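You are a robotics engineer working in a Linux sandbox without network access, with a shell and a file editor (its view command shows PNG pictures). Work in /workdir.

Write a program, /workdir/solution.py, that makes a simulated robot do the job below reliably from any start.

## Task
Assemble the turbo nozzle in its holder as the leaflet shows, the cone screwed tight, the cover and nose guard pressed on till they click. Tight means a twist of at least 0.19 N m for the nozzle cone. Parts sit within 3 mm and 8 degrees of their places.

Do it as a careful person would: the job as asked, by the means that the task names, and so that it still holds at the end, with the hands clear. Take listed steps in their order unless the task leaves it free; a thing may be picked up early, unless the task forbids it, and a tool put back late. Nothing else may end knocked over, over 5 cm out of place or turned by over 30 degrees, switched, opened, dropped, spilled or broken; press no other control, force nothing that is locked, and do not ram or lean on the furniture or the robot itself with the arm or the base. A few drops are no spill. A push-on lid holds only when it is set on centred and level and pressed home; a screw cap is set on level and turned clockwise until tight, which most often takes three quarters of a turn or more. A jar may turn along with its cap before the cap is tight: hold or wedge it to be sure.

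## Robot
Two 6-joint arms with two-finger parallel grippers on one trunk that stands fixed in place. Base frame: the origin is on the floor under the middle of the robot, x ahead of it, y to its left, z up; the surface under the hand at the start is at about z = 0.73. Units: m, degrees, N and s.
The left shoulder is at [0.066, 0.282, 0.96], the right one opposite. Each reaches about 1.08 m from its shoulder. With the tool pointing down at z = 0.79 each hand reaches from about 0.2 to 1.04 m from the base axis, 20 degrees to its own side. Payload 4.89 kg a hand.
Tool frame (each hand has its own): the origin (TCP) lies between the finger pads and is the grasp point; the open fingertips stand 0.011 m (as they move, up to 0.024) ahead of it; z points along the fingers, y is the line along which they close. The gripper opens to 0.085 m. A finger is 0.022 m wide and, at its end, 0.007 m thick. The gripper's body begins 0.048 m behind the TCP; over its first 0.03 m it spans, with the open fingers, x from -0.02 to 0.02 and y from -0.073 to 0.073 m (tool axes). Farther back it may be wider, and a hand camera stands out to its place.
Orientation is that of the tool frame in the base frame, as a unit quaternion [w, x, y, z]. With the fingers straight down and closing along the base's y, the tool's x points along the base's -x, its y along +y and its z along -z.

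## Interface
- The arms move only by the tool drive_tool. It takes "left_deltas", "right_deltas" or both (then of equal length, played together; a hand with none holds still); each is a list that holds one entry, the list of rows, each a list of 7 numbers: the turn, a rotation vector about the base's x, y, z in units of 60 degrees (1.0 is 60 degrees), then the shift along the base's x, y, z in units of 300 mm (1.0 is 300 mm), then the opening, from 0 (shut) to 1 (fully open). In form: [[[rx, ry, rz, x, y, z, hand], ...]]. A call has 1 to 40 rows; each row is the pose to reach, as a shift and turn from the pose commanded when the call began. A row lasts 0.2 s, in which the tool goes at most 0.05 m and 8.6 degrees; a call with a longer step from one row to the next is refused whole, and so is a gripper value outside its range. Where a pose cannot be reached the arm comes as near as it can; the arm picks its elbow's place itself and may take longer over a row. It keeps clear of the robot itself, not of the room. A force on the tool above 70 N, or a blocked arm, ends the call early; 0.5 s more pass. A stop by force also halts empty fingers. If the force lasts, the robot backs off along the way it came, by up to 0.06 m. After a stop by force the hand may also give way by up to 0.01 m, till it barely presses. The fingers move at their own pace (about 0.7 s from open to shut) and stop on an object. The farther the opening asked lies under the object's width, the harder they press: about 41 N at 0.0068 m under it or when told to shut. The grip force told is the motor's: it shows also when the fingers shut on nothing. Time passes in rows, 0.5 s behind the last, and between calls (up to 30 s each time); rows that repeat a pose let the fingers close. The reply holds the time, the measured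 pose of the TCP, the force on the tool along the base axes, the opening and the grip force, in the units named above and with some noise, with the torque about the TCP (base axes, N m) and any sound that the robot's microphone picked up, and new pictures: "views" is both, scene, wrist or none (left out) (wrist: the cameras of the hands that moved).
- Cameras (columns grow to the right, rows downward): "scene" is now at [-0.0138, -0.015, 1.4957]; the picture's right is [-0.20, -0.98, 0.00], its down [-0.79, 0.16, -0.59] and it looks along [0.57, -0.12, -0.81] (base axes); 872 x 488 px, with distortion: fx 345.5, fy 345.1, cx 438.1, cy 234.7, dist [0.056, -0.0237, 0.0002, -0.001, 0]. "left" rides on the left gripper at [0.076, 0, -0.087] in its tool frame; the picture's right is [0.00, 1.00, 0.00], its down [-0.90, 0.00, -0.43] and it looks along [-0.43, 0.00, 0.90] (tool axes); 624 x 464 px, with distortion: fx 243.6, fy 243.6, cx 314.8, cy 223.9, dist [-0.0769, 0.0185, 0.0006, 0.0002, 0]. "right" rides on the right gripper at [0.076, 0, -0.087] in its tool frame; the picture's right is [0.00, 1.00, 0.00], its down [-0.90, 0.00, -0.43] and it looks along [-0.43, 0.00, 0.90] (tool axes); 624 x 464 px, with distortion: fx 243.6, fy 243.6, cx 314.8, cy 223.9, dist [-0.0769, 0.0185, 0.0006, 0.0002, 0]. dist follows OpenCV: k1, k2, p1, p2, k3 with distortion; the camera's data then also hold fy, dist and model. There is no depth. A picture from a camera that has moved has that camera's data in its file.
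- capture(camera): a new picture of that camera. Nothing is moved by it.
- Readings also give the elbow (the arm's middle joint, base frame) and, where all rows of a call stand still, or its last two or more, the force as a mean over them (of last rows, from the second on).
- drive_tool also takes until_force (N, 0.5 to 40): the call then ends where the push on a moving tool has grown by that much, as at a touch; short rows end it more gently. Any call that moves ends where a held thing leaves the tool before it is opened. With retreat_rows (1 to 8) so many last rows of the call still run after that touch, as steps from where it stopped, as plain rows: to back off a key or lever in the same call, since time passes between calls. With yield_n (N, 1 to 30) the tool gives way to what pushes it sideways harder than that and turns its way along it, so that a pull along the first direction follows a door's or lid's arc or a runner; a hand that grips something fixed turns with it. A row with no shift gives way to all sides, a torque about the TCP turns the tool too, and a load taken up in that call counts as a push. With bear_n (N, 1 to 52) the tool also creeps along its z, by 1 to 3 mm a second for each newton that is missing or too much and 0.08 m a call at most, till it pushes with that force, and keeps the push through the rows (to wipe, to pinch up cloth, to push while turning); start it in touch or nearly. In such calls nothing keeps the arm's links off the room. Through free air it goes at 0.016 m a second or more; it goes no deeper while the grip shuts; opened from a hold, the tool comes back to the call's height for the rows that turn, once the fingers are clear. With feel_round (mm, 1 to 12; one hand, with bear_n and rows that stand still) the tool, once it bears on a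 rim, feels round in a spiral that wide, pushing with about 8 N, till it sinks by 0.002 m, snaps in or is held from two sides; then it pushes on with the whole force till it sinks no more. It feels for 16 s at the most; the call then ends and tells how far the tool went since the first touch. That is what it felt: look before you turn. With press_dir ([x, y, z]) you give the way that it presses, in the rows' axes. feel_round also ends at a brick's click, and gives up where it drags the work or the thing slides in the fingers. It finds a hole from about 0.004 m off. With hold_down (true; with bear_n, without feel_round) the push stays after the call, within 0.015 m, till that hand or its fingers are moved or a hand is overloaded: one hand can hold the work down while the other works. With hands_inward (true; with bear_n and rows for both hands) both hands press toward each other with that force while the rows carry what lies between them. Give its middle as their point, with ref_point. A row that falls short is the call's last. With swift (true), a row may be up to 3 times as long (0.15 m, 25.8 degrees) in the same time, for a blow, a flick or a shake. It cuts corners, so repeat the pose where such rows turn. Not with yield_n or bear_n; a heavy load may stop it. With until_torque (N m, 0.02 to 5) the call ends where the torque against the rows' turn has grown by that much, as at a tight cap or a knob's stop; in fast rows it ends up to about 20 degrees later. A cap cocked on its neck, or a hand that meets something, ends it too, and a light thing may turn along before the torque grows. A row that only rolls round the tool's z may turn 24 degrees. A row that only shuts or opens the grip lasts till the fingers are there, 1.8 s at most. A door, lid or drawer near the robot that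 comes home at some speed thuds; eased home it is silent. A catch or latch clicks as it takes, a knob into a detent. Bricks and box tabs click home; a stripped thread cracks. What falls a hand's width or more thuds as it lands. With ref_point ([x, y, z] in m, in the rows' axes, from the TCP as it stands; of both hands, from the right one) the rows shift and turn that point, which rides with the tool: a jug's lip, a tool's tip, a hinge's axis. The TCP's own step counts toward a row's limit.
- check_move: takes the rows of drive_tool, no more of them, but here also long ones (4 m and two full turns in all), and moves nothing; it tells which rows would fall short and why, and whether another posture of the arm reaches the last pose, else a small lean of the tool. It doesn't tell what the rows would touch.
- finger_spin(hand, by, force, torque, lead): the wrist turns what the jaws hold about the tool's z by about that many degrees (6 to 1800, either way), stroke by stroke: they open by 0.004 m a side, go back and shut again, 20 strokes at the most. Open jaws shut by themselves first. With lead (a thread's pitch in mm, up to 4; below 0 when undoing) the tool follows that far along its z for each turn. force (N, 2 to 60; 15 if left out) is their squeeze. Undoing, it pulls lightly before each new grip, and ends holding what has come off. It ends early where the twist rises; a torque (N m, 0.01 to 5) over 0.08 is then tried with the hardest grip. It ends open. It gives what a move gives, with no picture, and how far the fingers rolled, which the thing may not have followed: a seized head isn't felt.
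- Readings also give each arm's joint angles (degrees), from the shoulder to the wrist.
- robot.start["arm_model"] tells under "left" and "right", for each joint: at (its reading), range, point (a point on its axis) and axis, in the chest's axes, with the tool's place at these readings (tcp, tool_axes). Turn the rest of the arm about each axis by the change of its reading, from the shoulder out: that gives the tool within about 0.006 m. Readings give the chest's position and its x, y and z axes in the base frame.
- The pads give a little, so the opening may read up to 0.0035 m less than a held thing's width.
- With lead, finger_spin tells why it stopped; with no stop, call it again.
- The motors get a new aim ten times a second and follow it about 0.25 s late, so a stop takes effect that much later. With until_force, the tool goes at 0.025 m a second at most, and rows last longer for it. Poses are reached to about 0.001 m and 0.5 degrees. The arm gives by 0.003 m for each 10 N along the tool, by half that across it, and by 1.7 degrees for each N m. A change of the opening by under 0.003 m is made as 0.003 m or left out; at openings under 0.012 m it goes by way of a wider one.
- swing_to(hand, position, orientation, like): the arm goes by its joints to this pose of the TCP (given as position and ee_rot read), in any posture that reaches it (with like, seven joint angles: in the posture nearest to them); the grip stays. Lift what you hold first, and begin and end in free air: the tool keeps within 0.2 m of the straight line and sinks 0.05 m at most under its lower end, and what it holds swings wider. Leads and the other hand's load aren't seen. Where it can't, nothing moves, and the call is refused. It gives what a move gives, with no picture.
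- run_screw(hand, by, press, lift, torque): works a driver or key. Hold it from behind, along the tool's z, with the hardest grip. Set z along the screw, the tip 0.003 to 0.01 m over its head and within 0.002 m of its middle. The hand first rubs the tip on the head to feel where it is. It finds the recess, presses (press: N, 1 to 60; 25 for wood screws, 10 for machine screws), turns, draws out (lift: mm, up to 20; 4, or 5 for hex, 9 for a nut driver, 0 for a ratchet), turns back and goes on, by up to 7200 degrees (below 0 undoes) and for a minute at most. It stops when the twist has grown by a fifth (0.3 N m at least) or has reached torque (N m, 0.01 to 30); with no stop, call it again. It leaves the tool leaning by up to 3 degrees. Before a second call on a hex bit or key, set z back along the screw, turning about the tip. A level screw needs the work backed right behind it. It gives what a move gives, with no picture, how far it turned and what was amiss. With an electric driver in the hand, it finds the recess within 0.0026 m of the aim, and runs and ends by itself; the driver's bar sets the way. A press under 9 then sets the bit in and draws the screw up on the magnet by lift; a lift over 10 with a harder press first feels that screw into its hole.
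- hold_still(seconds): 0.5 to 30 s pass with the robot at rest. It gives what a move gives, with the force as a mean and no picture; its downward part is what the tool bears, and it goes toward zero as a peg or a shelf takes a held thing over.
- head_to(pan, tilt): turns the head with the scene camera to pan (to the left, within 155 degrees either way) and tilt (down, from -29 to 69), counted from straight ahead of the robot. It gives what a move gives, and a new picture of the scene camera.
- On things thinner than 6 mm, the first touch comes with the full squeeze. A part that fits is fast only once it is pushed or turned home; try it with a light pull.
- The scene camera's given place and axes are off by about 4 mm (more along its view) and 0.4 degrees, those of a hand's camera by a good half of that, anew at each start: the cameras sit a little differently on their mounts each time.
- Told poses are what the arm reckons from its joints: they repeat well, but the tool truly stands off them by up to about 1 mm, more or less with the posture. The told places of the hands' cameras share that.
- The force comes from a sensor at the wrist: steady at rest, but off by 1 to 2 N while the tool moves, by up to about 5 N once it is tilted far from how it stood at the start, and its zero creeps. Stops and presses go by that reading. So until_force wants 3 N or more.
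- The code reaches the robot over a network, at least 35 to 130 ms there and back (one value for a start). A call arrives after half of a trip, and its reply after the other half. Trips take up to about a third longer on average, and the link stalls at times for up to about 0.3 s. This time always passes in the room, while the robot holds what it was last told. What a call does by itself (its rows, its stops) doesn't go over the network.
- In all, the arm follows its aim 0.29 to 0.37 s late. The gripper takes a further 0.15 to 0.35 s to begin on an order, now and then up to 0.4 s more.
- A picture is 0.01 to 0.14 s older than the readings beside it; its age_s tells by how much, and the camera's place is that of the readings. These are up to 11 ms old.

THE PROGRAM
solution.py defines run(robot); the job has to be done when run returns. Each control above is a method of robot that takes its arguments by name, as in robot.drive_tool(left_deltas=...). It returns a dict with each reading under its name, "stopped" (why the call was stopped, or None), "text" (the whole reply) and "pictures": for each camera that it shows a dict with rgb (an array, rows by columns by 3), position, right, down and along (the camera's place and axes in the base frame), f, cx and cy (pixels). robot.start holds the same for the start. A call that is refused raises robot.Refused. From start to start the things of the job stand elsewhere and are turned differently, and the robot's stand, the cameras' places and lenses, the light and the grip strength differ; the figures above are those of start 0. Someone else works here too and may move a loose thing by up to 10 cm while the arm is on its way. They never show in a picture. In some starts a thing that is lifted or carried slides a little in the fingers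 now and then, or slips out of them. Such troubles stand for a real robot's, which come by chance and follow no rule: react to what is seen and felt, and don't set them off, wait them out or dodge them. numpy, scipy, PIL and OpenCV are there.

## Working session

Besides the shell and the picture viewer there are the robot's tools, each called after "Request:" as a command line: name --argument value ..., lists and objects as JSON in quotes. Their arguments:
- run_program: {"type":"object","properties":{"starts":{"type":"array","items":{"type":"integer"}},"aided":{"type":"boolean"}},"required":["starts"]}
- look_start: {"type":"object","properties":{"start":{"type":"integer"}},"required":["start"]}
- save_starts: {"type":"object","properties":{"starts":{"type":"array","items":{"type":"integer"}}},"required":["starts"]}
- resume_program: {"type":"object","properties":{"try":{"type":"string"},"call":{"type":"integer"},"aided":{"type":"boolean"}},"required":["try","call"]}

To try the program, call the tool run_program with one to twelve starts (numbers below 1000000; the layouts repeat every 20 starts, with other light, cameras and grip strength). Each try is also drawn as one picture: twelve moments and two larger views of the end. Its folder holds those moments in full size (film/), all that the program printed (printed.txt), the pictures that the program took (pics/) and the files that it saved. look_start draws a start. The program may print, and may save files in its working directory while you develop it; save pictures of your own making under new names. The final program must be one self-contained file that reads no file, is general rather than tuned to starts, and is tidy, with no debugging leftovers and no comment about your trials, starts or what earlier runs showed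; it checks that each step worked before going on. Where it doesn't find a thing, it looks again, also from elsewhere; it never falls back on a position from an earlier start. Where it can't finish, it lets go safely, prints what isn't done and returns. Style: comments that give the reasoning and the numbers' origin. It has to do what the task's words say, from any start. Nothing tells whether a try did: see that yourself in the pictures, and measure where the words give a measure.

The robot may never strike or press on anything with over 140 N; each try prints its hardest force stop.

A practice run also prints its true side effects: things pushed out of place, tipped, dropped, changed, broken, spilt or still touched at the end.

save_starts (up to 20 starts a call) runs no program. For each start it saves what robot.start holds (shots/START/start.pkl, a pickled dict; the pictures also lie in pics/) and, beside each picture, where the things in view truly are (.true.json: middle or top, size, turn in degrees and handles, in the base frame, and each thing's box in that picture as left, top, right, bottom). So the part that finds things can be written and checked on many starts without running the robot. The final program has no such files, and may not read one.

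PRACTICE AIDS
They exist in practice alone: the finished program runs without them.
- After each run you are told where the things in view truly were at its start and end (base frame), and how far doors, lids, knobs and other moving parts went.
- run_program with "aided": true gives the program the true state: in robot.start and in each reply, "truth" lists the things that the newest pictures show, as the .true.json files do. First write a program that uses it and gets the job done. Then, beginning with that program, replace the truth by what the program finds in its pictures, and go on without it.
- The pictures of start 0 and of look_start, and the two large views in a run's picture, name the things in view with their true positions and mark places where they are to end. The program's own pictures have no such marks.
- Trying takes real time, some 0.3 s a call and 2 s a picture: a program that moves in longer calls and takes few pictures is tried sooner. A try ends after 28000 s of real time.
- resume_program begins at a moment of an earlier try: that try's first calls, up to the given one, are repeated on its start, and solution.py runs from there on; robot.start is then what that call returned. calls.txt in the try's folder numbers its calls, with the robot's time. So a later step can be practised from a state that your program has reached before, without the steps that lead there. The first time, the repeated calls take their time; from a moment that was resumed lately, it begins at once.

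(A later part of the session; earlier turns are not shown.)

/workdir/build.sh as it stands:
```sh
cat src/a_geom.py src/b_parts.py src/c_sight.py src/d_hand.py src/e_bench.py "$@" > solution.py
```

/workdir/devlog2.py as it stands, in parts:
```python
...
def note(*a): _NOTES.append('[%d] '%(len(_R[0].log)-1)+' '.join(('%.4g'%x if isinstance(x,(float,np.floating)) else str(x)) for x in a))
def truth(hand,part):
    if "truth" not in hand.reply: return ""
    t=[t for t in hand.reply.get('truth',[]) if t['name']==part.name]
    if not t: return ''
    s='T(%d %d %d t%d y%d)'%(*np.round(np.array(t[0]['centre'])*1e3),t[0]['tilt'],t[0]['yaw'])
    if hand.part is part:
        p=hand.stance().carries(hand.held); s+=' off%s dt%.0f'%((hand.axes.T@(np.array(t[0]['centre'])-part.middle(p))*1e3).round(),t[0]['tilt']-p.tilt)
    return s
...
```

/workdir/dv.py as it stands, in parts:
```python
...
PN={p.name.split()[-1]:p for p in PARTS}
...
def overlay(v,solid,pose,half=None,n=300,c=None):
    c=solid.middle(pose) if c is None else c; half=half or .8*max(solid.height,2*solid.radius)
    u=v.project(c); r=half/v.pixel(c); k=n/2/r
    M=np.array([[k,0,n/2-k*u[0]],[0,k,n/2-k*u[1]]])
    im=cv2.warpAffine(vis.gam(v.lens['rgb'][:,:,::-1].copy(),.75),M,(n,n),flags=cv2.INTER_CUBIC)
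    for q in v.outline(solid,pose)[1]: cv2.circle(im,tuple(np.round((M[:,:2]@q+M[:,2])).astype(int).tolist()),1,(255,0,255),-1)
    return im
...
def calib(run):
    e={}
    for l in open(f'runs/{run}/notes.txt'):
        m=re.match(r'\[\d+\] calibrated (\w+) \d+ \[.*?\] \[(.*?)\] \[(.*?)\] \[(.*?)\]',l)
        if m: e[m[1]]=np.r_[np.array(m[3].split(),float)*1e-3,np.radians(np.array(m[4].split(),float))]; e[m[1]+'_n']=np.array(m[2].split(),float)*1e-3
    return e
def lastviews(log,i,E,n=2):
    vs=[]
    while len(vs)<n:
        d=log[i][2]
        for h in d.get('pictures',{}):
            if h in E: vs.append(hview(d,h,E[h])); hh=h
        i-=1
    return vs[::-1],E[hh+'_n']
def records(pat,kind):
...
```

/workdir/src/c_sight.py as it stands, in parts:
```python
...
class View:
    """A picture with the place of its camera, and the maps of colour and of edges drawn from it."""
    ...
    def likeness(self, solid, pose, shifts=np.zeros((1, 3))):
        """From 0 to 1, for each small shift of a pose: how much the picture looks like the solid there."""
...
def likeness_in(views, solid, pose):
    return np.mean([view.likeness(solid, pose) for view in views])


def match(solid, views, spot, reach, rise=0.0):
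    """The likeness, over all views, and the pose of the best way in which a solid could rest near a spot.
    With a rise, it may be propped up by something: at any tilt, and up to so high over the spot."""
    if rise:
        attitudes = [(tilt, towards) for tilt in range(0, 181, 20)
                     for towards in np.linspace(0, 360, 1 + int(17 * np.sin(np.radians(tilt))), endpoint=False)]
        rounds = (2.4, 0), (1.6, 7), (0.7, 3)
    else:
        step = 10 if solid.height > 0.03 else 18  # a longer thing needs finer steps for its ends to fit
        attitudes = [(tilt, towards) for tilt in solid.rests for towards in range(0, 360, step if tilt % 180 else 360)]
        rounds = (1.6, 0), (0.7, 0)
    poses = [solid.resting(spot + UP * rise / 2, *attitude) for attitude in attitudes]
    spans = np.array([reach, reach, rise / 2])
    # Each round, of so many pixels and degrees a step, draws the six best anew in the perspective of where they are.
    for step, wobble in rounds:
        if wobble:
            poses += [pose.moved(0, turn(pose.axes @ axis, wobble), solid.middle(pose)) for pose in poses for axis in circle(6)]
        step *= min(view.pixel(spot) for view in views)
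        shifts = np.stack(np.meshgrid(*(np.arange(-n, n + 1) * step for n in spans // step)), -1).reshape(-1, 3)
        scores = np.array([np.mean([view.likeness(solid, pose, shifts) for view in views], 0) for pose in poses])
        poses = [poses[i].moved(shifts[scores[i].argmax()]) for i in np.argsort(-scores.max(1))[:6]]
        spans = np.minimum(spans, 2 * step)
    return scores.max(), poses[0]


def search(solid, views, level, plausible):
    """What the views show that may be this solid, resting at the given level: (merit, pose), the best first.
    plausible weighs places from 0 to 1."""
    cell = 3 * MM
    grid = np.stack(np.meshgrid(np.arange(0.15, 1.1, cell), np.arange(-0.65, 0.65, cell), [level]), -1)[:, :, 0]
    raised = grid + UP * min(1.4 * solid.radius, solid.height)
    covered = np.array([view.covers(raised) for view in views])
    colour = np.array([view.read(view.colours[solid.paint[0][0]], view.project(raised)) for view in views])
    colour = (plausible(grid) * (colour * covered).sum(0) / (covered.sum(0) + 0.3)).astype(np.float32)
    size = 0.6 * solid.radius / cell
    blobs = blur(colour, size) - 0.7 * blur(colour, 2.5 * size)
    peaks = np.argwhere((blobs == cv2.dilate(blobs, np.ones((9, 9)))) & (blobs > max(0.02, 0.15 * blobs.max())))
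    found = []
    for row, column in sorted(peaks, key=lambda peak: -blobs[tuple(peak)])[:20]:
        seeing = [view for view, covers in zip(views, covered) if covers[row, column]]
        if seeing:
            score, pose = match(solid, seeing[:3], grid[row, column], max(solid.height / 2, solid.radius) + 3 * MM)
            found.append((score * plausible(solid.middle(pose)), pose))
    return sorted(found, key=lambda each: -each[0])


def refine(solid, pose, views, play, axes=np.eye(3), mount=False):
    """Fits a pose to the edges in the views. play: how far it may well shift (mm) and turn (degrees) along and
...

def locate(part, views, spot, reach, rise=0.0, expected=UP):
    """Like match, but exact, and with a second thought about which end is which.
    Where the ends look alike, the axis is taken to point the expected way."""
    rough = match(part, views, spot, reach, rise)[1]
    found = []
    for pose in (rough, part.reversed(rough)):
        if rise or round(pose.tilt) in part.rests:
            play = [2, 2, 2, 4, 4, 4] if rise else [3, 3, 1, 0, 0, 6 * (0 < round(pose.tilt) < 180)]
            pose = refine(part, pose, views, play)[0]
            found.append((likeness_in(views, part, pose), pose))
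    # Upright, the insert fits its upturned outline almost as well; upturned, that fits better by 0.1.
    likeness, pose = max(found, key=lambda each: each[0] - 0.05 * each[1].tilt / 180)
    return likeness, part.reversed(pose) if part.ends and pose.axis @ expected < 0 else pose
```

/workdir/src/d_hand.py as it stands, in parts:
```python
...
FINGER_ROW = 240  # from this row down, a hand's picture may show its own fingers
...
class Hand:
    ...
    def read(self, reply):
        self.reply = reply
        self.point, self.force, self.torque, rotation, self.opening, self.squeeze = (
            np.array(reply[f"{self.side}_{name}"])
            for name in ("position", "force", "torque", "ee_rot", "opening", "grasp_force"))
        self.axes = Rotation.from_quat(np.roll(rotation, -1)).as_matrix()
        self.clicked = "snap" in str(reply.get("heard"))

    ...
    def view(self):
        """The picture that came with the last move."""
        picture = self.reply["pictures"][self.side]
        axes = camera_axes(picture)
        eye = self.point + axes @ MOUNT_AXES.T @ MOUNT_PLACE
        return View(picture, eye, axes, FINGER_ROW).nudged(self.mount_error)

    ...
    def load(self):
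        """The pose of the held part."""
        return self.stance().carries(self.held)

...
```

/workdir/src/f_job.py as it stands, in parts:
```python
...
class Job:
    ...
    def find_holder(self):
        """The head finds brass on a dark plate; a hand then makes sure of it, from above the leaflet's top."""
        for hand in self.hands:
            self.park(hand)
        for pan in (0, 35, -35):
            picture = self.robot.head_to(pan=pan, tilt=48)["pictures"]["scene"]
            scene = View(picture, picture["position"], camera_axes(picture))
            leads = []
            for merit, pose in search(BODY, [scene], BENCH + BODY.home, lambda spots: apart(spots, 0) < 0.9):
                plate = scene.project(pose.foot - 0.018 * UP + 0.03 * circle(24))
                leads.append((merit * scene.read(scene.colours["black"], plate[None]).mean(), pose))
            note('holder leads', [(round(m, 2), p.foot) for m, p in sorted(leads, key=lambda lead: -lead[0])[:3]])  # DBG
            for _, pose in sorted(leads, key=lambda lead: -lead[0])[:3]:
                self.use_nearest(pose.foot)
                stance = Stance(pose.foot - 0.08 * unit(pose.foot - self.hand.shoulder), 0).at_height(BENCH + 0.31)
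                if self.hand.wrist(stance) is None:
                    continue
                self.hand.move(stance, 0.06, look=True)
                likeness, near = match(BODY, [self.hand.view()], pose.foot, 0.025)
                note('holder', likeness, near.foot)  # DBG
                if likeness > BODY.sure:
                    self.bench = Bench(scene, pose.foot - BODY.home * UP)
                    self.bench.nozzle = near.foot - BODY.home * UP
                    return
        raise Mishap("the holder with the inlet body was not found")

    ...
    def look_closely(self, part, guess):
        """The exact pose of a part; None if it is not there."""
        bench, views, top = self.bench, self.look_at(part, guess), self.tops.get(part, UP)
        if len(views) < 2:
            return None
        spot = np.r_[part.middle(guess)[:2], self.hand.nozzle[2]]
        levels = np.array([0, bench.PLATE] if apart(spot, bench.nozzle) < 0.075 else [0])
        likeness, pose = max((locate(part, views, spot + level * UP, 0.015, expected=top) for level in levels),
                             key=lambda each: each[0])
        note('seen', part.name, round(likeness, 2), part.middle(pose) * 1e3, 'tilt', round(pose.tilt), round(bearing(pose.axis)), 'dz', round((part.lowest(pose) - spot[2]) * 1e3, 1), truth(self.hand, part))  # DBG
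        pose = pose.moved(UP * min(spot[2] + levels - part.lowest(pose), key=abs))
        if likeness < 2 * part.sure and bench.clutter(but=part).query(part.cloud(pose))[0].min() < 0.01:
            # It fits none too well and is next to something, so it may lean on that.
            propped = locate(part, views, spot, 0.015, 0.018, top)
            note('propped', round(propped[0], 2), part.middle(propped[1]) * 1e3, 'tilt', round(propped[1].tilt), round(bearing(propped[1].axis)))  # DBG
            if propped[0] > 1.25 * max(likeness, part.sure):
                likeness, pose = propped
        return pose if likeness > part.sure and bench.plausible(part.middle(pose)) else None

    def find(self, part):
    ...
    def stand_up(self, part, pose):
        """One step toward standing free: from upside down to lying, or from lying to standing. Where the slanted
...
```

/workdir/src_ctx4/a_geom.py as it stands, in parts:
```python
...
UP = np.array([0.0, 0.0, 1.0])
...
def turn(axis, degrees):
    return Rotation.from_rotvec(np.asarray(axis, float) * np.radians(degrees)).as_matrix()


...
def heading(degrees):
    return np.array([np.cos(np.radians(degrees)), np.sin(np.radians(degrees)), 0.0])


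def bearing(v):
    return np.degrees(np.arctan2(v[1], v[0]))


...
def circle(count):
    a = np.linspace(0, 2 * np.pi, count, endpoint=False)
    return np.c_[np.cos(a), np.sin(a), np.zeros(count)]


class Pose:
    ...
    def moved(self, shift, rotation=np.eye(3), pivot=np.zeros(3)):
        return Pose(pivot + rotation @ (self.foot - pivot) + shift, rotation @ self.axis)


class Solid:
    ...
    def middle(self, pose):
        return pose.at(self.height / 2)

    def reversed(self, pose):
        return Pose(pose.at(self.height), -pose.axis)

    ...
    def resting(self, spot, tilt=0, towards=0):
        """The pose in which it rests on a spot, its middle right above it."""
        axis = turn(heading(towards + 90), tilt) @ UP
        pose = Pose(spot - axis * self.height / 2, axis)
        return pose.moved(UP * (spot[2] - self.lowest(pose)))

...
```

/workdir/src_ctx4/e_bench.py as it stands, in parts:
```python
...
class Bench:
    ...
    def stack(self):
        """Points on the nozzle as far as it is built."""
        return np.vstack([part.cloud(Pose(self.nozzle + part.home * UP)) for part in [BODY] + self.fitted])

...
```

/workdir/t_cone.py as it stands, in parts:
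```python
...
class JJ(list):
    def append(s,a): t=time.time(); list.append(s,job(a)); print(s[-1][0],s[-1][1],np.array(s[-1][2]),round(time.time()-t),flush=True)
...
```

```bash
cd /workdir; python3 sm.py 036; grep -h "top\|press" runs/036_start6[34]/notes.txt | cut -c1-100; grep -h "seat" runs/036_start66/notes.txt | cut -c1-200; ls runs/036_start66; cat runs/036_start66/printed.txt
```

```text
== runs/036_start63 [239]
   [55] seen swirl insert 0 [626.43 -73.59 741.49] tilt 0 0 dz -0.4 T(709 -23 741 t0 y102)
   [134] slid nozzle cone 5 0.48 0.22 0.0417 T(705 -120 872 t0 y-13) off[0. 0. 6.] dt-0
== runs/036_start64 [248]
   [49] slid gauze filter 2.5 0.48 0.38 0.014 T(704 30 805 t1 y29) off[ 1. -1.  1.] dt1
   [91] seen ceramic seat 0.02 [620.14 144.38 738.48] tilt 90 163 dz -0 T(663 202 734 t0 y-178)
== runs/036_start65 [261]
== runs/036_start66 [233]
[207]   top 0.1 0.0048 [0.2 1.2 1.4] 
[208]   press 0 [-0.2  0.4  4.6] 
[209]   press 0 [-0.8  0.6  6.7] 
[210]   press -0.1 [-1.6  0.3  8.7] 
[211]   press -0.2 [-2.4  0.  13.2] 
[212]   press -0.2 [-0.8  0.  14.8] 
[213]   press -0.3 [-3.2 -0.5 19.3] 
[214]   press -0.4 [-2.3 -0.6 20.8] 
[215]   press -1 [-3.2 -0.3 23. ] heard: snap
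[233]   top 0.7 0.0168 [0.3 0.9 1.2] 
[234]   press 0.6 [-0.1  0.9  4.2] 
[235]   press 0.6 [-0.6  0.6  6.5] 
[236]   press 0.5 [0.5 0.6 8. ] 
[237]   press 0.5 [-1.4  0.5 12.2] 
[238]   press 0.5 [-0.5  0.2 14.2] 
[239]   press -0.6 [-1.2 -0.8 16.7] heard: snap
[212]   top 0.3 0.0052 [0.2 0.1 1.3] 
[213]   press 0.2 [-0.4 -0.3  4.8] 
[214]   press 0.1 [-0.7 -1.   6.7] 
[215]   press 0.1 [-1.2 -1.1  8.6] 
[216]   press 0 [ 0.3 -1.5 11.6] 
[217]   press -0.1 [-1.2 -1.5 13.7] 
[218]   press -0.1 [-2.1 -1.8 17.5] 
[219]   press -0.2 [-1.2 -1.9 19. ] 
[220]   press -1.1 [-2.5 -2.6 21.6] heard: snap
[241]   top 0.8 0.0169 [-0.1  0.4  1.6] 
[242]   press 0.8 [-0.2  0.3  4.8] 
[243]   press 0.7 [-0.3  0.1  6.6] 
[244]   press 0.7 [-0.7 -0.3  8.6] 
[245]   press 0.7 [-1.6 -0.8 12.6] 
[246]   press 0.6 [-0.4 -0.8 14.4] 
[247]   press 0.5 [-1.6 -1.3 18.2] 
[248]   press -0.4 [-2.5 -1.5 17.9] heard: snap
[39] survey ceramic seat [(0.53, array([361., -99.]), 0), (0.33, array([415.,  53.]), 90)] T(364 -99 734 t0 y-67)
[92] seen ceramic seat 0.53 [363.15 -98.69 734.91] tilt 0 0 dz 0.4 T(364 -99 734 t0 y-67)
[96] shut ceramic seat 0.0161 33.5 [-0.4 -0.1  0.8]
[98] slid ceramic seat 6 0.15 0.12 0.0161 T(605 -120 846 t0 y-67) off[-1.  0.  0.] dt0
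[105] sits ceramic seat 0.63 [ 0.5  -0.01  0.09] T(605 -120 815 t0 y-67)
calls.txt
film
film.png
log.pkl
notes.txt
pics
printed.txt
solution.py
The nozzle is assembled.
```

```bash
cd /workdir && python3 - <<'E'
import pickle
log=pickle.load(open('/workdir/runs/036_start66/log.pkl','rb'))
last=[(i,t['centre'],t['tilt']) for i,l in enumerate(log) for t in l[2].get('truth',[]) if t['name']=='ceramic seat']
print(last[-6:], len(log))
E
sed -i 's/^NCHAOS=.*/NCHAOS=3; MODES=["travel","hover","near","beside"]/' chaos.py; sh build.sh src/f_job.py devlog2.py chaos.py
```

```text
[(233, [0.605, -0.12, 0.815], 0), (234, [0.605, -0.12, 0.815], 0), (235, [0.605, -0.12, 0.815], 0), (236, [0.605, -0.12, 0.815], 0), (237, [0.605, -0.12, 0.815], 0), (238, [0.605, -0.12, 0.815], 0)] 239
```

Request:
run_program --starts '[57,60,61,67,68,69]' --aided true

```text
start 57: the program ran to its end; ended at 1004 s after 345 calls; force stops 0; side effects: none; picture: runs/037_start57/film.png
truly, at the start (base frame, m): gauze filter middle [0.581, 0.025, 0.742], turned -108.0 degrees; swirl insert middle [0.578, 0.122, 0.741], turned 0.0 degrees; rotor middle [0.519, 0.159, 0.748], turned 119.0 degrees; ceramic seat middle [0.55, -0.106, 0.734], turned -120.0 degrees; nozzle cone middle [0.76, 0.042, 0.749], turned 47.0 degrees; nozzle cover middle [0.642, 0.195, 0.752], turned 90.0 degrees; nose guard middle [0.464, 0.171, 0.736], turned 3.0 degrees; yellow tray middle [0.655, 0.41, 0.741], turned -90.0 degrees; nozzle inlet body middle [0.655, 0.08, 0.751], turned -90.0 degrees; new piston middle [0.595, 0.685, 0.752], turned -90.0 degrees; leaflet middle [0.929, 0.57, 0.863], turned -90.0 degrees
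truly, at the end (base frame, m): nozzle cone middle [0.655, 0.08, 0.793], turned -23.0 degrees; nozzle cover middle [0.655, 0.08, 0.804], turned -84.0 degrees; nose guard middle [0.655, 0.08, 0.836], turned 5.0 degrees; new piston middle [0.595, 0.685, 0.752], turned -90.0 degrees; yellow tray middle [0.655, 0.41, 0.741], turned -90.0 degrees
gauze filter: it slipped out of the fingers; trying again.
gauze filter: it slipped out of the fingers; trying again.
swirl insert: it slipped out of the fingers; trying again.
nose guard: it slipped out of the fingers; trying again.
The nozzle is assembled.

start 60: the program ran to its end; ended at 949 s after 324 calls; force stops 0; side effects: none; picture: runs/037_start60/film.png
truly, at the start (base frame, m): gauze filter middle [0.414, -0.038, 0.742], turned -161.0 degrees; swirl insert middle [0.383, -0.12, 0.741], turned 163.0 degrees; rotor middle [0.672, 0.041, 0.748], turned -49.0 degrees; ceramic seat middle [0.731, -0.209, 0.734], turned 115.0 degrees; nozzle cone middle [0.526, -0.151, 0.749], turned -177.0 degrees; nozzle cover middle [0.634, -0.228, 0.752], turned 144.0 degrees; nose guard middle [0.403, 0.029, 0.736], turned -118.0 degrees; yellow tray middle [0.605, 0.26, 0.741], turned -90.0 degrees; leaflet middle [0.873, -0.112, 0.863], turned -89.0 degrees; leaflet middle [0.879, 0.42, 0.863], turned -90.0 degrees; nozzle inlet body middle [0.605, -0.07, 0.751], turned -90.0 degrees; new piston middle [0.545, 0.535, 0.752], turned -90.0 degrees
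truly, at the end (base frame, m): rotor middle [0.605, -0.07, 0.799], turned -52.0 degrees; ceramic seat middle [0.605, -0.07, 0.815], turned 113.0 degrees; nozzle cone middle [0.605, -0.07, 0.793], turned -119.0 degrees; nozzle cover middle [0.605, -0.07, 0.804], turned -87.0 degrees; nose guard middle [0.605, -0.07, 0.836], turned -120.0 degrees; new piston middle [0.545, 0.535, 0.752], turned -90.0 degrees; rusty piston middle [0.705, 0.605, 0.752], turned -90.0 degrees
swirl insert: it slipped out of the fingers; trying again.
nozzle cover: it slipped out of the fingers; trying again.
nose guard: it slipped out of the fingers; trying again.
The nozzle is assembled.

start 61: the program ran to its end; ended at 957 s after 318 calls; force stops 0; side effects: none; picture: runs/037_start61/film.png
truly, at the start (base frame, m): gauze filter middle [0.585, 0.086, 0.742], turned -64.0 degrees; swirl insert middle [0.753, 0.158, 0.741], turned 135.0 degrees; rotor middle [0.603, -0.105, 0.748], turned 156.0 degrees; ceramic seat middle [0.594, -0.182, 0.734], turned -34.0 degrees; nozzle cone middle [0.658, 0.115, 0.749], turned 49.0 degrees; nozzle cover middle [0.663, -0.243, 0.752], turned 179.0 degrees; nose guard middle [0.528, -0.176, 0.736], turned 102.0 degrees; nozzle inlet body middle [0.655, -0.02, 0.751], turned -90.0 degrees; yellow tray middle [0.655, 0.31, 0.741], turned -90.0 degrees
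truly, at the end (base frame, m): swirl insert middle [0.655, -0.02, 0.775], turned 136.0 degrees; rotor middle [0.655, -0.019, 0.799], turned 155.0 degrees; ceramic seat middle [0.655, -0.019, 0.815], turned 37.0 degrees; nozzle cone middle [0.655, -0.02, 0.793], turned -98.0 degrees; nozzle cover middle [0.655, -0.02, 0.804], turned 88.0 degrees; nose guard middle [0.655, -0.02, 0.836], turned 96.0 degrees; new piston middle [0.595, 0.585, 0.752], turned -90.0 degrees
ceramic seat: it slipped out of the fingers; trying again.
nozzle cover: it slipped out of the fingers; trying again.
nose guard: it slipped out of the fingers; trying again.
The nozzle is assembled.

start 67: the program ran to its end; ended at 990 s after 332 calls; force stops 0; side effects: none; picture: runs/037_start67/film.png
truly, at the start (base frame, m): gauze filter middle [0.637, 0.067, 0.742], turned 172.0 degrees; swirl insert middle [0.841, 0.019, 0.741], turned -86.0 degrees; rotor middle [0.756, 0.208, 0.748], turned 153.0 degrees; ceramic seat middle [0.675, -0.005, 0.734], turned -41.0 degrees; nozzle cone middle [0.724, -0.141, 0.749], turned -28.0 degrees; nozzle cover middle [0.793, 0.085, 0.752], turned -37.0 degrees; nose guard middle [0.857, -0.034, 0.736], turned 80.0 degrees; yellow tray middle [0.755, 0.31, 0.741], turned -90.0 degrees; nozzle inlet body middle [0.755, -0.02, 0.751], turned -90.0 degrees
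truly, at the end (base frame, m): nozzle cone middle [0.755, -0.02, 0.793], turned -61.0 degrees; nozzle cover middle [0.755, -0.02, 0.804], turned -142.0 degrees; nose guard middle [0.755, -0.02, 0.836], turned 83.0 degrees; new piston middle [0.695, 0.585, 0.752], turned -90.0 degrees
gauze filter: it slipped out of the fingers; trying again.
ceramic seat: it slipped out of the fingers; trying again.
nose guard: it slipped out of the fingers; trying again.
The nozzle is assembled.

start 68: the program ran to its end; ended at 961 s after 314 calls; force stops 0; side effects: none; picture: runs/037_start68/film.png
truly, at the start (base frame, m): gauze filter middle [0.749, 0.066, 0.742], turned 138.0 degrees; swirl insert middle [0.833, -0.078, 0.741], turned 154.0 degrees; rotor middle [0.803, 0.146, 0.748], turned 110.0 degrees; ceramic seat middle [0.707, -0.186, 0.734], turned -5.0 degrees; nozzle cone middle [0.658, -0.142, 0.749], turned -95.0 degrees; nozzle cover middle [0.506, -0.017, 0.752], turned 78.0 degrees; nose guard middle [0.597, -0.002, 0.736], turned -88.0 degrees; nozzle inlet body middle [0.732, -0.053, 0.751], turned -135.0 degrees; leaflet middle [0.911, -0.239, 0.863], turned -136.0 degrees
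truly, at the end (base frame, m): swirl insert middle [0.732, -0.053, 0.775], turned 151.0 degrees; rotor middle [0.732, -0.053, 0.799], turned 174.0 degrees; nozzle cone middle [0.732, -0.053, 0.793], turned -61.0 degrees; nozzle cover middle [0.732, -0.053, 0.804], turned 127.0 degrees; nose guard middle [0.732, -0.053, 0.836], turned -88.0 degrees
rotor: it slipped out of the fingers; trying again.
ceramic seat: it slipped out of the fingers; trying again.
nozzle cover: it slipped out of the fingers; trying again.
The nozzle is assembled.

start 69: the program ran to its end; ended at 943 s after 313 calls; force stops 0; side effects: none; picture: runs/037_start69/film.png
truly, at the start (base frame, m): gauze filter middle [0.803, 0.131, 0.742], turned -116.0 degrees; swirl insert middle [0.722, -0.065, 0.741], turned 35.0 degrees; rotor middle [0.631, -0.073, 0.748], turned -65.0 degrees; ceramic seat middle [0.577, -0.076, 0.734], turned -14.0 degrees; nozzle cone middle [0.887, 0.072, 0.749], turned 131.0 degrees; nozzle cover middle [0.714, -0.151, 0.752], turned -40.0 degrees; nose guard middle [0.654, -0.028, 0.736], turned -136.0 degrees; nozzle inlet body middle [0.803, 0.018, 0.751], turned -135.0 degrees
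truly, at the end (base frame, m): nozzle cone middle [0.803, 0.017, 0.793], turned -32.0 degrees; nozzle cover middle [0.803, 0.017, 0.804], turned 98.0 degrees; nose guard middle [0.803, 0.017, 0.836], turned -43.0 degrees
gauze filter: it slipped out of the fingers; trying again.
nozzle cone: it slipped out of the fingers; trying again.
nose guard: it slipped out of the fingers; trying again.
The nozzle is assembled.
```

```bash
cd /workdir && cat > ck.py <<'E'
import sys,glob,pickle,numpy as np
Z={'gauze filter':None,'swirl insert':.775,'rotor':.799,'ceramic seat':.815,'nozzle cone':.793,'nozzle cover':.804,'nose guard':.836}
for pat in sys.argv[1:]:
  for d in sorted(glob.glob(f'runs/{pat}*')):
    log=pickle.load(open(d+'/log.pkl','rb')); last={}
    for i,l in enumerate(log):
        for t in l[2].get('truth',[]): last[t['name']]=(i,t)
    b=np.array(last['nozzle inlet body'][1]['centre']); s=''
    for n in Z:
        if n in last:
            i,t=last[n]; c=np.array(t['centre']); s+=f" {n.split()[-1]}[{i}] {np.hypot(*(c-b)[:2])*1e3:.0f}/{c[2]*1e3:.0f}/t{t['tilt']}"
    print(d[5:],s)
E
python3 ck.py 037; python3 sm.py 037 | cut -c1-150
```

```text
037_start57  filter[345] 0/764/t0 insert[345] 0/775/t0 rotor[345] 0/799/t0 seat[345] 0/815/t0 cone[345] 0/793/t0 cover[345] 0/804/t0 guard[345] 0/836/t0
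037_start60  filter[324] 0/764/t0 insert[324] 0/775/t0 rotor[324] 0/799/t0 seat[324] 0/815/t0 cone[324] 0/793/t0 cover[324] 0/804/t0 guard[324] 0/836/t0
037_start61  filter[318] 0/764/t0 insert[318] 0/775/t0 rotor[318] 1/799/t0 seat[318] 1/815/t180 cone[318] 0/793/t0 cover[318] 0/804/t0 guard[318] 0/836/t0
037_start67  filter[332] 0/764/t180 insert[332] 0/775/t0 rotor[332] 1/799/t0 seat[288] 0/815/t0 cone[332] 0/793/t0 cover[332] 0/804/t0 guard[332] 0/836/t0
037_start68  filter[314] 0/764/t0 insert[314] 0/775/t0 rotor[314] 0/799/t0 seat[314] 0/815/t180 cone[314] 0/793/t0 cover[314] 0/804/t0 guard[314] 0/836/t0
037_start69  filter[313] 1/764/t0 insert[313] 0/775/t0 rotor[313] 0/799/t0 seat[313] 1/815/t0 cone[313] 0/793/t0 cover[313] 0/804/t0 guard[313] 0/836/t0
== runs/037_start57 [340]
   [46] FORCED ('gauze filter', 'near', 0.37)
   [67] MISHAP gauze filter: it slipped out of the fingers
   [133] FORCED ('swirl insert', 'travel', 0.32)
   [140] sits swirl insert 0.23 [-0.08  0.59 -5.99] T(581 125 741 t0 y3)
   [307] FORCED ('nose guard', 'travel', 0.88)
   [309] SOUND ['heard: thud']
== runs/037_start60 [319]
   [55] bears -0.5 [0.9 0.  0. ] [-0.13 -0.11] [-0.1  0.   1.3]
   [65] FORCED ('swirl insert', 'near', 0.79)
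   [74] sits swirl insert 0.27 [ 0.11 -0.43 -7.61] T(558 39 743 t90 y-162)
   [74] askew swirl insert 0.28 [599.29 -76.2  771.44] 19 51 T(558 39 743 t90 y-162)
   [146] seen nozzle cone 0.21 [ 525.43 -142.36  750.57] tilt 102 -178 dz 0.5 T(526 -151 749 t102 y-177)
   [232] FORCED ('nozzle cover', 'near', 0.72)
   [248] seen nozzle cover 0.47 [ 594.02 -131.76  764.05] tilt 0 0 dz 1.4 T(594 -130 766 t8 y-89)
   [248] propped 0.84 [ 593.64 -129.54  766.16] tilt 8 -90
   [297] FORCED ('nose guard', 'hover', 0.43)
   [304] sits nose guard 0.47 [0.03 0.21 1.33] T(605 -70 837 t0 y-120)
== runs/037_start61 [313]
   [72] bears 3.9 [0.9 0.  0. ] [ 0.12 -0.3 ] [-0.5  0.9  0.1]
   [76] bears 0.2 [0.  0.9 0. ] [-0.18 -0.5 ] [0.4 0.  0.3]
   [103] FORCED ('ceramic seat', 'near', 0.39)
   [238] FORCED ('nozzle cover', 'hover', 0.53)
   [245] sits nozzle cover 0.8 [ 0.2  -0.08  0.75] T(655 -20 805 t0 y86)
   [272] FORCED ('nose guard', 'near', 0.37)
   [290] propped 0.34 [662.2   29.9  740.78] tilt 1 42
== runs/037_start67 [327]
   [49] FORCED ('gauze filter', 'travel', 0.45)
   [86] slid gauze filter 2.5 0.39 0.3 0.0136 T(754 -20 805 t180 y-99) off[1. 0. 1.] dt180
   [135] FORCED ('ceramic seat', 'travel', 0.57)
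   [189] slid nozzle cone 2 0.43 0.35 0.0416 T(754 -20 875 t0 y-66) off[-1.  0.  3.] dt-0
   [294] FORCED ('nose guard', 'travel', 0.43)
== runs/037_start68 [309]
   [80] FORCED ('rotor', 'beside', 0.53)
   [135] FORCED ('ceramic seat', 'near', 0.85)
   [258] FORCED ('nozzle cover', 'hover', 0.85)
   [265] sits nozzle cover 0.79 [-0.35 -0.29  0.19] T(732 -53 805 t0 y126)
== runs/037_start69 [308]
   [43] FORCED ('gauze filter', 'near', 0.88)
   [146] FORCED ('nozzle cone', 'travel', 0.48)
   [272] FORCED ('nose guard', 'beside', 0.86)
```

```bash
cd /workdir && sed -n '/^\[1[34]/p;/^\[15/p' runs/037_start60/notes.txt | cut -c1-200; cat > t_v.py <<'E'
exec(open('dv.py').read())
run,i,name=sys.argv[1],int(sys.argv[2]),sys.argv[3]
run=glob.glob(f'runs/{run}*')[0][5:]
log=pickle.load(open(f'runs/{run}/log.pkl','rb')); E=calib(run); P=PN[name]
vs,n=lastviews(log,i,E)
x,y=map(float,sys.argv[4:6])
spot=np.array([x/1e3,y/1e3,n[2]])
l,p=locate(P,vs,spot,.015); print(l,P.middle(p)*1e3,p.tilt,bearing(p.axis),[v.likeness(P,p) for v in vs])
l2,p2=match(P,vs,spot,.015); print(l2,P.middle(p2)*1e3,p2.tilt,bearing(p2.axis))
cv2.imwrite('o.png',np.vstack([np.hstack([overlay(v,P,q,n=400,c=P.middle(p)) for v in vs]) for q in (p,p2)]))
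E
python3 t_v.py 037_start60 146 cone 526 -151
```

```text
[130] seen ceramic seat 0.64 [ 730.52 -209.61  734.85] tilt 0 0 dz 0.3 T(731 -209 734 t0 y115)
[134] shut ceramic seat 0.016 27.5 [-0.2 -0.2  1. ]
[136] slid ceramic seat 6 0.17 0.17 0.016 T(605 -70 846 t0 y115) off[0. 0. 0.] dt0
[139] bears 0.1 [0. 0. 0.] [-0.09 -0.01] [ 0.  -0.2  2.1]
[143] sits ceramic seat 0.67 [-0.17 -0.18  0.49] T(605 -70 815 t0 y115)
[146] seen nozzle cone 0.21 [ 525.43 -142.36  750.57] tilt 102 -178 dz 0.5 T(526 -151 749 t102 y-177)
[146] turning (2, -40, 62)
[151] shut nozzle cone 0.0416 28.2 [ 1.1 -2.2  6. ]
[158] touch [495.13 -63.05 751.23] 90 62 -0.7281 [ 3.  -1.7  7. ]
0.29180580285465985 [ 525.75 -150.89  749.83] 102.0 -177.22709397528325 [array([0.32]), array([0.26])]
0.24432421135589782 [ 526.   -150.3   750.09] 102.0 180.0
```

View /workdir/o.png

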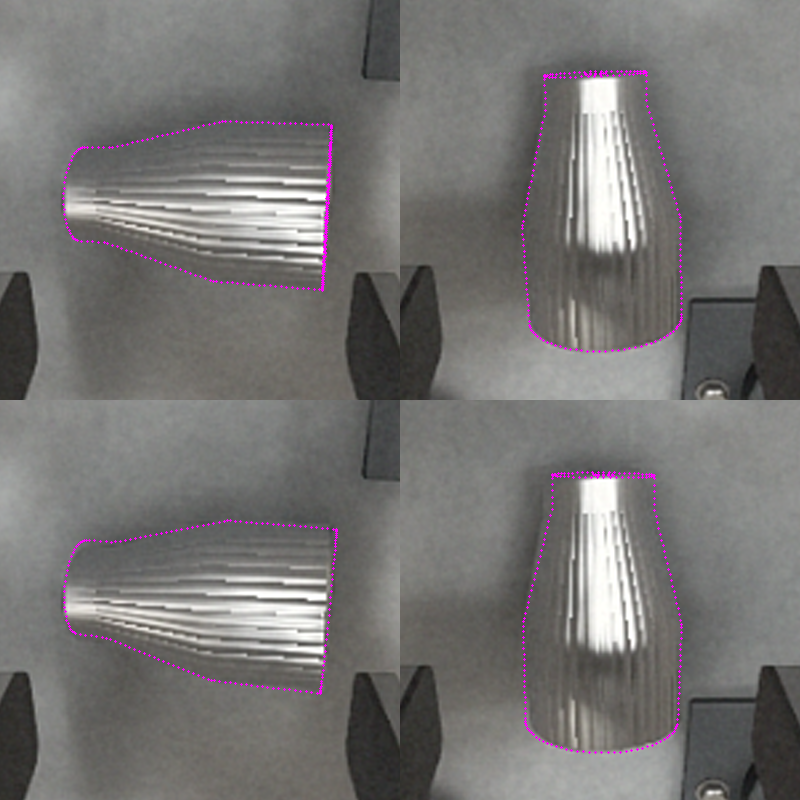

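```bash
cd /workdir && grep "survey nozzle cone" runs/037_start60/notes.txt | cut -c1-200; cat > t_cs.py <<'E'
exec(open('dv.py').read())
# all close looks at the cone: error against truth, for the run's own result and for several start offsets
out=[]
for pat in sys.argv[1:]:
  for run,log,E,i,l in records(pat,'seen nozzle cone'):
    m=re.search(r'cone ([\d.]+) \[(.*?)\] tilt (\d+) (\S+).*T\((\S+) (\S+) (\S+) t(\d+) y(\S+)\)',l)
    if not m: continue
    c=np.array(m[2].split(),float); t=np.array([m[5],m[6],m[7]],float)
    if np.linalg.norm(c-t)>40: continue
    vs,n=lastviews(log,i,E)
    out.append((run,i,[(v.lens,v.eye,v.axes) for v in vs],n,t,int(m[8]),float(m[9]),c,float(m[1])))
    print(run,i,m[1],c-t,m[3],m[8])
pickle.dump(out,open('cones.pkl','wb'))
E
python3 t_cs.py 031 032 033 036 037 | awk '{print}' | grep " 102 102" | cut -c1-70 | column -c 200
```

```text
[39] survey nozzle cone [(0.27, array([ 525., -143.]), 102), (0.27, array([ 525., -143.]), 102)] T(526 -151 749 t102 y-177)
[78] survey nozzle cone [(0.28, array([ 524., -151.]), 102), (0.28, array([ 524., -150.]), 102)] T(526 -151 749 t102 y-177)bash: column: command not found
```

```bash
cd /workdir && cat > t_cs2.py <<'E'
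exec(open('dv.py').read())
C=pickle.load(open('cones.pkl','rb')); P=PN['cone']; rng=np.random.default_rng(0)
if len(sys.argv)>1: exec(open(sys.argv[1]).read())
res=[]
for run,i,vv,n,t,tilt,yaw,c,l in C:
    if tilt not in (0,102): continue
    vs=[View(a,b,c_,FINGER_ROW) for a,b,c_ in vv]; r=[]
    for k in range(4):
        spot=np.r_[t[:2]/1e3+rng.uniform(-.009,.009,2),n[2]]
        lk,p=locate(P,vs,spot,.015); r.append((np.linalg.norm((P.middle(p)*1e3-t)[:2]),lk,p.tilt))
    r=np.array(r); res.append(np.c_[r,np.full(4,tilt)])
    if r[:,0].max()>2.5 or abs(r[:,2]-tilt).max()>3 or np.linalg.norm((c-t)[:2])>2.5: print(run,i,tilt,'run',round(np.linalg.norm((c-t)[:2]),1),l,r[:,0].round(1),r[:,1].round(2),r[:,2].round())
res=np.vstack(res)
for tl in (0,102):
    r=res[res[:,3]==tl]; print(tl,len(r),'bad',(r[:,0]>2.5).sum(),'err',np.percentile(r[:,0],[50,90,100]),'lk',np.percentile(r[:,1],[0,10,50]))
E
time python3 t_cs2.py
```

```text
031_start40 102 102 run 0.4 0.3 [0.4 8.7 0.4 0.4] [0.3  0.18 0.3  0.3 ] [102. 102. 102. 102.]
032_start53 209 102 run 0.7 0.3 [0.7 8.4 0.7 8.4] [0.3  0.23 0.3  0.23] [102. 102. 102. 102.]
037_start60 146 102 run 8.7 0.21 [0.3 8.7 0.3 0.3] [0.29 0.2  0.29 0.29] [102. 102. 102. 102.]
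0 140 bad 0 err [0.43 0.78 0.98] lk [0.22 0.27 0.29]
102 164 bad 4 err [0.43 1.06 8.7 ] lk [0.18 0.3  0.38]
real	2m51.496s
user	2m57.960s
sys	0m2.660s
```

```bash
cd /workdir && python3 - <<'E'
def sub(f,a,b):
    s=open(f).read(); assert s.count(a)==1,(f,a,s.count(a)); open(f,'w').write(s.replace(a,b))
C='src/c_sight.py'
s=open(C).read()
a=s.index('def match('); b=s.index('def search(')
s=s[:a]+'''def best_first(scored):
    return sorted(scored, key=lambda each: -each[0])


def scan(solid, views, pose, spans, step):
    """The best likeness, over all views, among the shifts of a pose within the spans; and that pose."""
    shifts = np.stack(np.meshgrid(*(np.arange(-n, n + 1) * step for n in spans // step)), -1).reshape(-1, 3)
    scores = np.mean([view.likeness(solid, pose, shifts) for view in views], 0)
    return scores.max(), pose.moved(shifts[scores.argmax()])


def match(solid, views, spot, reach, rise=0.0):
    """The likeness and the pose of the best way in which a solid could rest near a spot.
    With a rise, it may be propped up by something: at any tilt, and up to so high over the spot."""
    if rise:
        attitudes = [(tilt, towards) for tilt in range(0, 181, 20)
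                     for towards in np.linspace(0, 360, 1 + int(17 * np.sin(np.radians(tilt))), endpoint=False)]
        rounds = (2.4, 0), (1.6, 7), (0.7, 3)
    else:
        step = 10 if solid.height > 0.03 else 18  # a longer thing needs finer steps for its ends to fit
        attitudes = [(tilt, towards) for tilt in solid.rests for towards in range(0, 360, step if tilt % 180 else 360)]
        rounds = (1.6, 0), (0.7, 0)
    poses = [solid.resting(spot + UP * rise / 2, *attitude) for attitude in attitudes]
    spans, pixel = np.array([reach, reach, rise / 2]), min(view.pixel(spot) for view in views)
    # Each round, of so many pixels and degrees a step, draws the six best anew in the perspective of where they are.
    for pixels, wobble in rounds:
        if wobble:
            poses += [pose.moved(0, turn(pose.axes @ axis, wobble), solid.middle(pose))
                      for pose in poses for axis in circle(6)]
        best = best_first(scan(solid, views, pose, spans, pixels * pixel) for pose in poses)[:6]
        poses, spans = [pose for _, pose in best], np.minimum(spans, 2 * pixels * pixel)
    return best[0]


'''+s[b:]
a=s.index('def locate(')
s=s[:a]+'''def locate(part, views, spot, reach, rise=0.0, expected=UP):
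    """Like match, but exact, and with a second thought about which end is which.
    Where the ends look alike, the axis is taken to point the expected way."""
    rough = match(part, views, spot, reach, rise)[1]
    found = []
    for pose in (rough, part.reversed(rough)):
        if rise or round(pose.tilt) in part.rests:
            play = [2, 2, 2, 4, 4, 4] if rise else [3, 3, 1, 0, 0, 6 * (0 < round(pose.tilt) < 180)]
            pose = refine(part, pose, views, play)[0]
            # A flute or a shadow may have passed for a flank; with the direction exact, the true flanks fit better.
            beside = scan(part, views, pose, np.array([reach, reach, 0]), views[0].pixel(spot))[1]
            found += [(likeness_in(views, part, each), each) for each in (pose, refine(part, beside, views, play)[0])]
    # Upright, the insert fits its upturned outline almost as well; upturned, that fits better by 0.1.
    likeness, pose = max(found, key=lambda each: each[0] - 0.05 * each[1].tilt / 180)
    return likeness, part.reversed(pose) if part.ends and pose.axis @ expected < 0 else pose
'''
open(C,'w').write(s)
sub(C,'    return sorted(found, key=lambda each: -each[0])','    return best_first(found)')
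F='src/f_job.py'
sub(F,'for _, pose in sorted(leads, key=lambda lead: -lead[0])[:3]:','for _, pose in best_first(leads)[:3]:')
sub(F,'''        likeness, pose = max((locate(part, views, spot + level * UP, 0.015, expected=top) for level in levels),
                             key=lambda each: each[0])''','''        likeness, pose = best_first(locate(part, views, spot + level * UP, 0.015, expected=top) for level in levels)[0]''')
E
time python3 t_cs2.py
```

```text
032_start53 209 102 run 0.7 0.3 [0.8 8.4 0.7 8.5] [0.3  0.23 0.3  0.23] [102. 102. 102. 102.]
037_start60 146 102 run 8.7 0.21 [0.2 0.3 0.2 0.2] [0.29 0.29 0.29 0.29] [102. 102. 102. 102.]
0 140 bad 0 err [0.43 0.78 0.98] lk [0.22 0.27 0.29]
102 164 bad 2 err [0.43 1.   8.5 ] lk [0.23 0.3  0.38]
real	3m42.012s
user	4m21.106s
sys	0m3.209s
```

```bash
cd /workdir && cat > t_cs3.py <<'E'
exec(open('dv.py').read())
C=pickle.load(open('cones.pkl','rb')); P=PN['cone']
run,i,vv,n,t,tilt,yaw,c,l=[c for c in C if c[0]=='032_start53' and c[1]==209][0]
vs=[View(a,b,c_,FINGER_ROW) for a,b,c_ in vv]; rng=np.random.default_rng(0); ims=[]
for k in range(8):
    spot=np.r_[t[:2]/1e3+rng.uniform(-.009,.009,2),n[2]]
    l0,p0=match(P,vs,spot,.015)
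    lk,p=locate(P,vs,spot,.015); print(round(l0,2),P.middle(p0)*1e3-t,round(bearing(p0.axis)),'|',round(lk,2),P.middle(p)*1e3-t,round(bearing(p.axis)),yaw)
    if lk<.25 and not ims: ims=[overlay(v,P,p,n=400) for v in vs]
if ims: cv2.imwrite('o.png',np.hstack(ims))
E
python3 t_cs3.py
```

```text
0.3 [ 1.21 -4.69  1.66] 180 | 0.23 [ 0.94 -8.26  1.75] -179 122.0
0.29 [ 0.61 -4.97  1.66] 180 | 0.23 [ 0.93 -8.29  1.78] -179 122.0
0.3 [1.06 0.28 1.66] 180 | 0.3 [0.68 0.32 0.91] 180 122.0
0.3 [1.2  0.31 1.66] 180 | 0.3 [0.68 0.33 0.9 ] 180 122.0
0.3 [0.79 0.2  1.66] 180 | 0.3 [0.64 0.3  1.05] 180 122.0
0.3 [ 0.71 -5.22  1.66] 180 | 0.23 [ 0.92 -8.32  1.81] -179 122.0
0.3 [ 0.75 -5.2   1.66] 180 | 0.23 [ 0.95 -8.3   1.83] -179 122.0
0.3 [ 0.93 -5.13  1.66] 180 | 0.23 [ 0.89 -8.35  1.9 ] -179 122.0
```

```bash
cd /workdir && python3 - <<'E'
C='src/c_sight.py'
s=open(C).read()
a=s.index('def locate(')
s=s[:a]+'''def locate(part, views, spot, reach, rise=0.0, expected=UP):
    """Like match, but exact, and with a second thought about which end is which.
    Where the ends look alike, the axis is taken to point the expected way."""
    rough = match(part, views, spot, reach, rise)[1]
    lying = 0 < round(rough.tilt) < 180
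    play = [2, 2, 2, 4, 4, 4] if rise else [3, 3, 1, 0, 0, 6 * lying]
    # The flutes of the lying cone pass for its flanks, which are faint; so fits also begin beside the rough place.
    asides = np.linspace(-0.4, 0.4, 5 * lying or 1) * lying * part.radius
    found = []
    for end, aside in itertools.product((rough, part.reversed(rough)), asides):
        if rise or round(end.tilt) in part.rests:
            pose = refine(part, end.moved(aside * heading(bearing(rough.axis) + 90)), views, play)[0]
            found.append((likeness_in(views, part, pose), pose))
    # Upright, the insert fits its upturned outline almost as well; upturned, that fits better by 0.1.
    likeness, pose = max(found, key=lambda each: each[0] - 0.05 * each[1].tilt / 180)
    return likeness, part.reversed(pose) if part.ends and pose.axis @ expected < 0 else pose
'''
s=s.replace("    asides = np.linspace(-0.4, 0.4, 5 * lying or 1) * lying * part.radius\n","    asides = np.linspace(-0.4, 0.4, 5) * part.radius if lying and not rise else [0]\n")
open(C,'w').write(s)
E
time python3 t_cs2.py
```

```text
037_start60 146 102 run 8.7 0.21 [0.3 0.2 0.2 0.2] [0.29 0.29 0.29 0.29] [102. 102. 102. 102.]
0 140 bad 0 err [0.43 0.78 0.98] lk [0.22 0.27 0.29]
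102 164 bad 0 err [0.42 0.95 1.64] lk [0.27 0.3  0.38]
real	3m42.674s
user	3m48.925s
sys	0m2.787s
```

```bash
cd /workdir && cat > chaos2.py <<'E'
# ---- development only: turns the guard over before it is fitted ----
_fit0=Job.fit; _done=[]
def _fit(self,part):
    if part.name=='nose guard' and not _done:
        _done.append(1)
        self.tops[part]=-UP
        for _ in range(2): self.stand_up(part,self.find(part))
        self.tops={}; note('FORCED',('guard upside down',),truth(self.hand,part))
    return _fit0(self,part)
Job.fit=_fit
E
sed -i 's/^NCHAOS=.*/NCHAOS=2; MODES=["travel","hover","near","beside","far"]/' chaos.py; sh build.sh src/f_job.py devlog2.py chaos.py chaos2.py
```

```text
(no output)
```

Request:
run_program --starts '[70,71,72]' --aided true

```text
start 70: the program ran to its end; ended at 1064 s after 427 calls; force stops 0; side effects: none; picture: runs/038_start70/film.png
truly, at the start (base frame, m): gauze filter middle [0.614, -0.1, 0.742], turned -134.0 degrees; swirl insert middle [0.847, -0.13, 0.741], turned 155.0 degrees; rotor middle [0.619, -0.152, 0.748], turned -90.0 degrees; ceramic seat middle [0.769, -0.098, 0.734], turned 59.0 degrees; nozzle cone middle [0.684, 0.073, 0.749], turned 62.0 degrees; nozzle cover middle [0.705, -0.218, 0.752], turned -78.0 degrees; nose guard middle [0.837, -0.303, 0.736], turned -147.0 degrees; nozzle inlet body middle [0.705, -0.07, 0.751], turned -90.0 degrees; yellow tray middle [0.705, 0.26, 0.741], turned -90.0 degrees
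truly, at the end (base frame, m): gauze filter middle [0.706, -0.07, 0.764], turned -136.0 degrees; swirl insert middle [0.705, -0.07, 0.775], turned 155.0 degrees; rotor middle [0.705, -0.07, 0.799], turned -91.0 degrees; ceramic seat middle [0.705, -0.07, 0.815], turned 63.0 degrees; nozzle cone middle [0.705, -0.07, 0.793], turned -118.0 degrees; nozzle cover middle [0.705, -0.07, 0.804], turned 88.0 degrees; nose guard middle [0.705, -0.07, 0.836], turned -141.0 degrees; new piston middle [0.645, 0.535, 0.752], turned -90.0 degrees
nozzle cone: it slipped out of the fingers; trying again.
nose guard: it slipped out of the fingers; trying again.
nose guard: the right arm was stopped: stopped in row 3 (right hand): the held thing left the tool; the commanded pose is now the measured one; trying again.
nose guard: it does not click; trying again.
The nozzle is assembled.

start 71: the program ran to its end; ended at 1202 s after 463 calls; force stops 0; side effects: none; picture: runs/038_start71/film.png
truly, at the start (base frame, m): gauze filter middle [0.483, -0.055, 0.742], turned -84.0 degrees; swirl insert middle [0.698, 0.03, 0.741], turned 154.0 degrees; rotor middle [0.707, 0.175, 0.748], turned 65.0 degrees; ceramic seat middle [0.535, 0.023, 0.734], turned 155.0 degrees; nozzle cone middle [0.578, 0.197, 0.749], turned -176.0 degrees; nozzle cover middle [0.612, -0.2, 0.752], turned 20.0 degrees; nose guard middle [0.714, -0.167, 0.736], turned -45.0 degrees; yellow tray middle [0.605, 0.36, 0.741], turned -90.0 degrees; nozzle inlet body middle [0.605, 0.03, 0.751], turned -90.0 degrees; leaflet middle [0.865, 0.038, 0.863], turned -91.0 degrees; light switch rocker middle [0.984, 0.3, 1.193], turned to 7.0 degrees (shut -7.0, open 7.0); leaflet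 middle [0.879, 0.52, 0.863], turned -90.0 degrees
truly, at the end (base frame, m): swirl insert middle [0.605, 0.03, 0.775], turned 154.0 degrees; rotor middle [0.605, 0.03, 0.799], turned 79.0 degrees; ceramic seat middle [0.605, 0.03, 0.815], turned 160.0 degrees; nozzle cone middle [0.605, 0.03, 0.793], turned 4.0 degrees; nozzle cover middle [0.605, 0.03, 0.804], turned -140.0 degrees; nose guard middle [0.605, 0.03, 0.836], turned -48.0 degrees; new piston middle [0.545, 0.635, 0.752], turned -90.0 degrees; yellow tray middle [0.605, 0.36, 0.741], turned -90.0 degrees
truly, parts that move: light switch rocker turns from -7 (shut) to 7 (open) degrees: 7 at the start, 7 to 7 on the way, 7 at the end
rotor: it slipped out of the fingers; trying again.
ceramic seat: it slipped out of the fingers; trying again.
nose guard: the right arm was stopped: stopped in row 3 (right hand): the held thing left the tool; the commanded pose is now the measured one; trying again.
nose guard: the right arm was stopped: stopped in row 3 (right hand): the held thing left the tool; the commanded pose is now the measured one; trying again.
nose guard: it does not click; trying again.
The nozzle is assembled.

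start 72: the program ran to its end; ended at 1730 s after 497 calls; force stops 0; side effects: none; picture: runs/038_start72/film.png
truly, at the start (base frame, m): gauze filter middle [0.861, 0.168, 0.742], turned -1.0 degrees; swirl insert middle [0.838, -0.073, 0.741], turned -39.0 degrees; rotor middle [0.693, -0.066, 0.748], turned -169.0 degrees; ceramic seat middle [0.581, -0.022, 0.734], turned 79.0 degrees; nozzle cone middle [0.845, 0.062, 0.749], turned -70.0 degrees; nozzle cover middle [0.721, -0.139, 0.752], turned -12.0 degrees; nose guard middle [0.81, -0.199, 0.736], turned 17.0 degrees; yellow tray middle [0.755, 0.31, 0.741], turned -90.0 degrees; nozzle inlet body middle [0.755, -0.02, 0.751], turned -90.0 degrees
truly, at the end (base frame, m): swirl insert middle [0.755, -0.019, 0.775], turned -42.0 degrees; rotor middle [0.755, -0.019, 0.799], turned -172.0 degrees; ceramic seat middle [0.755, -0.02, 0.815], turned 76.0 degrees; nozzle cone middle [0.755, -0.02, 0.793], turned -161.0 degrees; nozzle cover middle [0.755, -0.02, 0.804], turned 143.0 degrees; nose guard middle [0.805, -0.038, 0.739], turned 27.0 degrees; new piston middle [0.695, 0.585, 0.752], turned -90.0 degrees
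truly, parts that move: light switch rocker turns from -7 (shut) to 7 (open) degrees: 7 at the start, 7 to 7 on the way, 7 at the end
nozzle cone: it slipped out of the fingers; trying again.
nozzle cover: it slipped out of the fingers; trying again.
nose guard: it slipped out of the fingers; trying again.
nose guard: it slipped out of the fingers; trying again.
nose guard: it is nowhere to be seen; trying again.
nose guard: it is nowhere to be seen; trying again.
nose guard: it is nowhere to be seen; trying again.
nose guard: it is nowhere to be seen; trying again.
Stopped: nose guard: it is nowhere to be seen.
Not fitted: nose guard.
```

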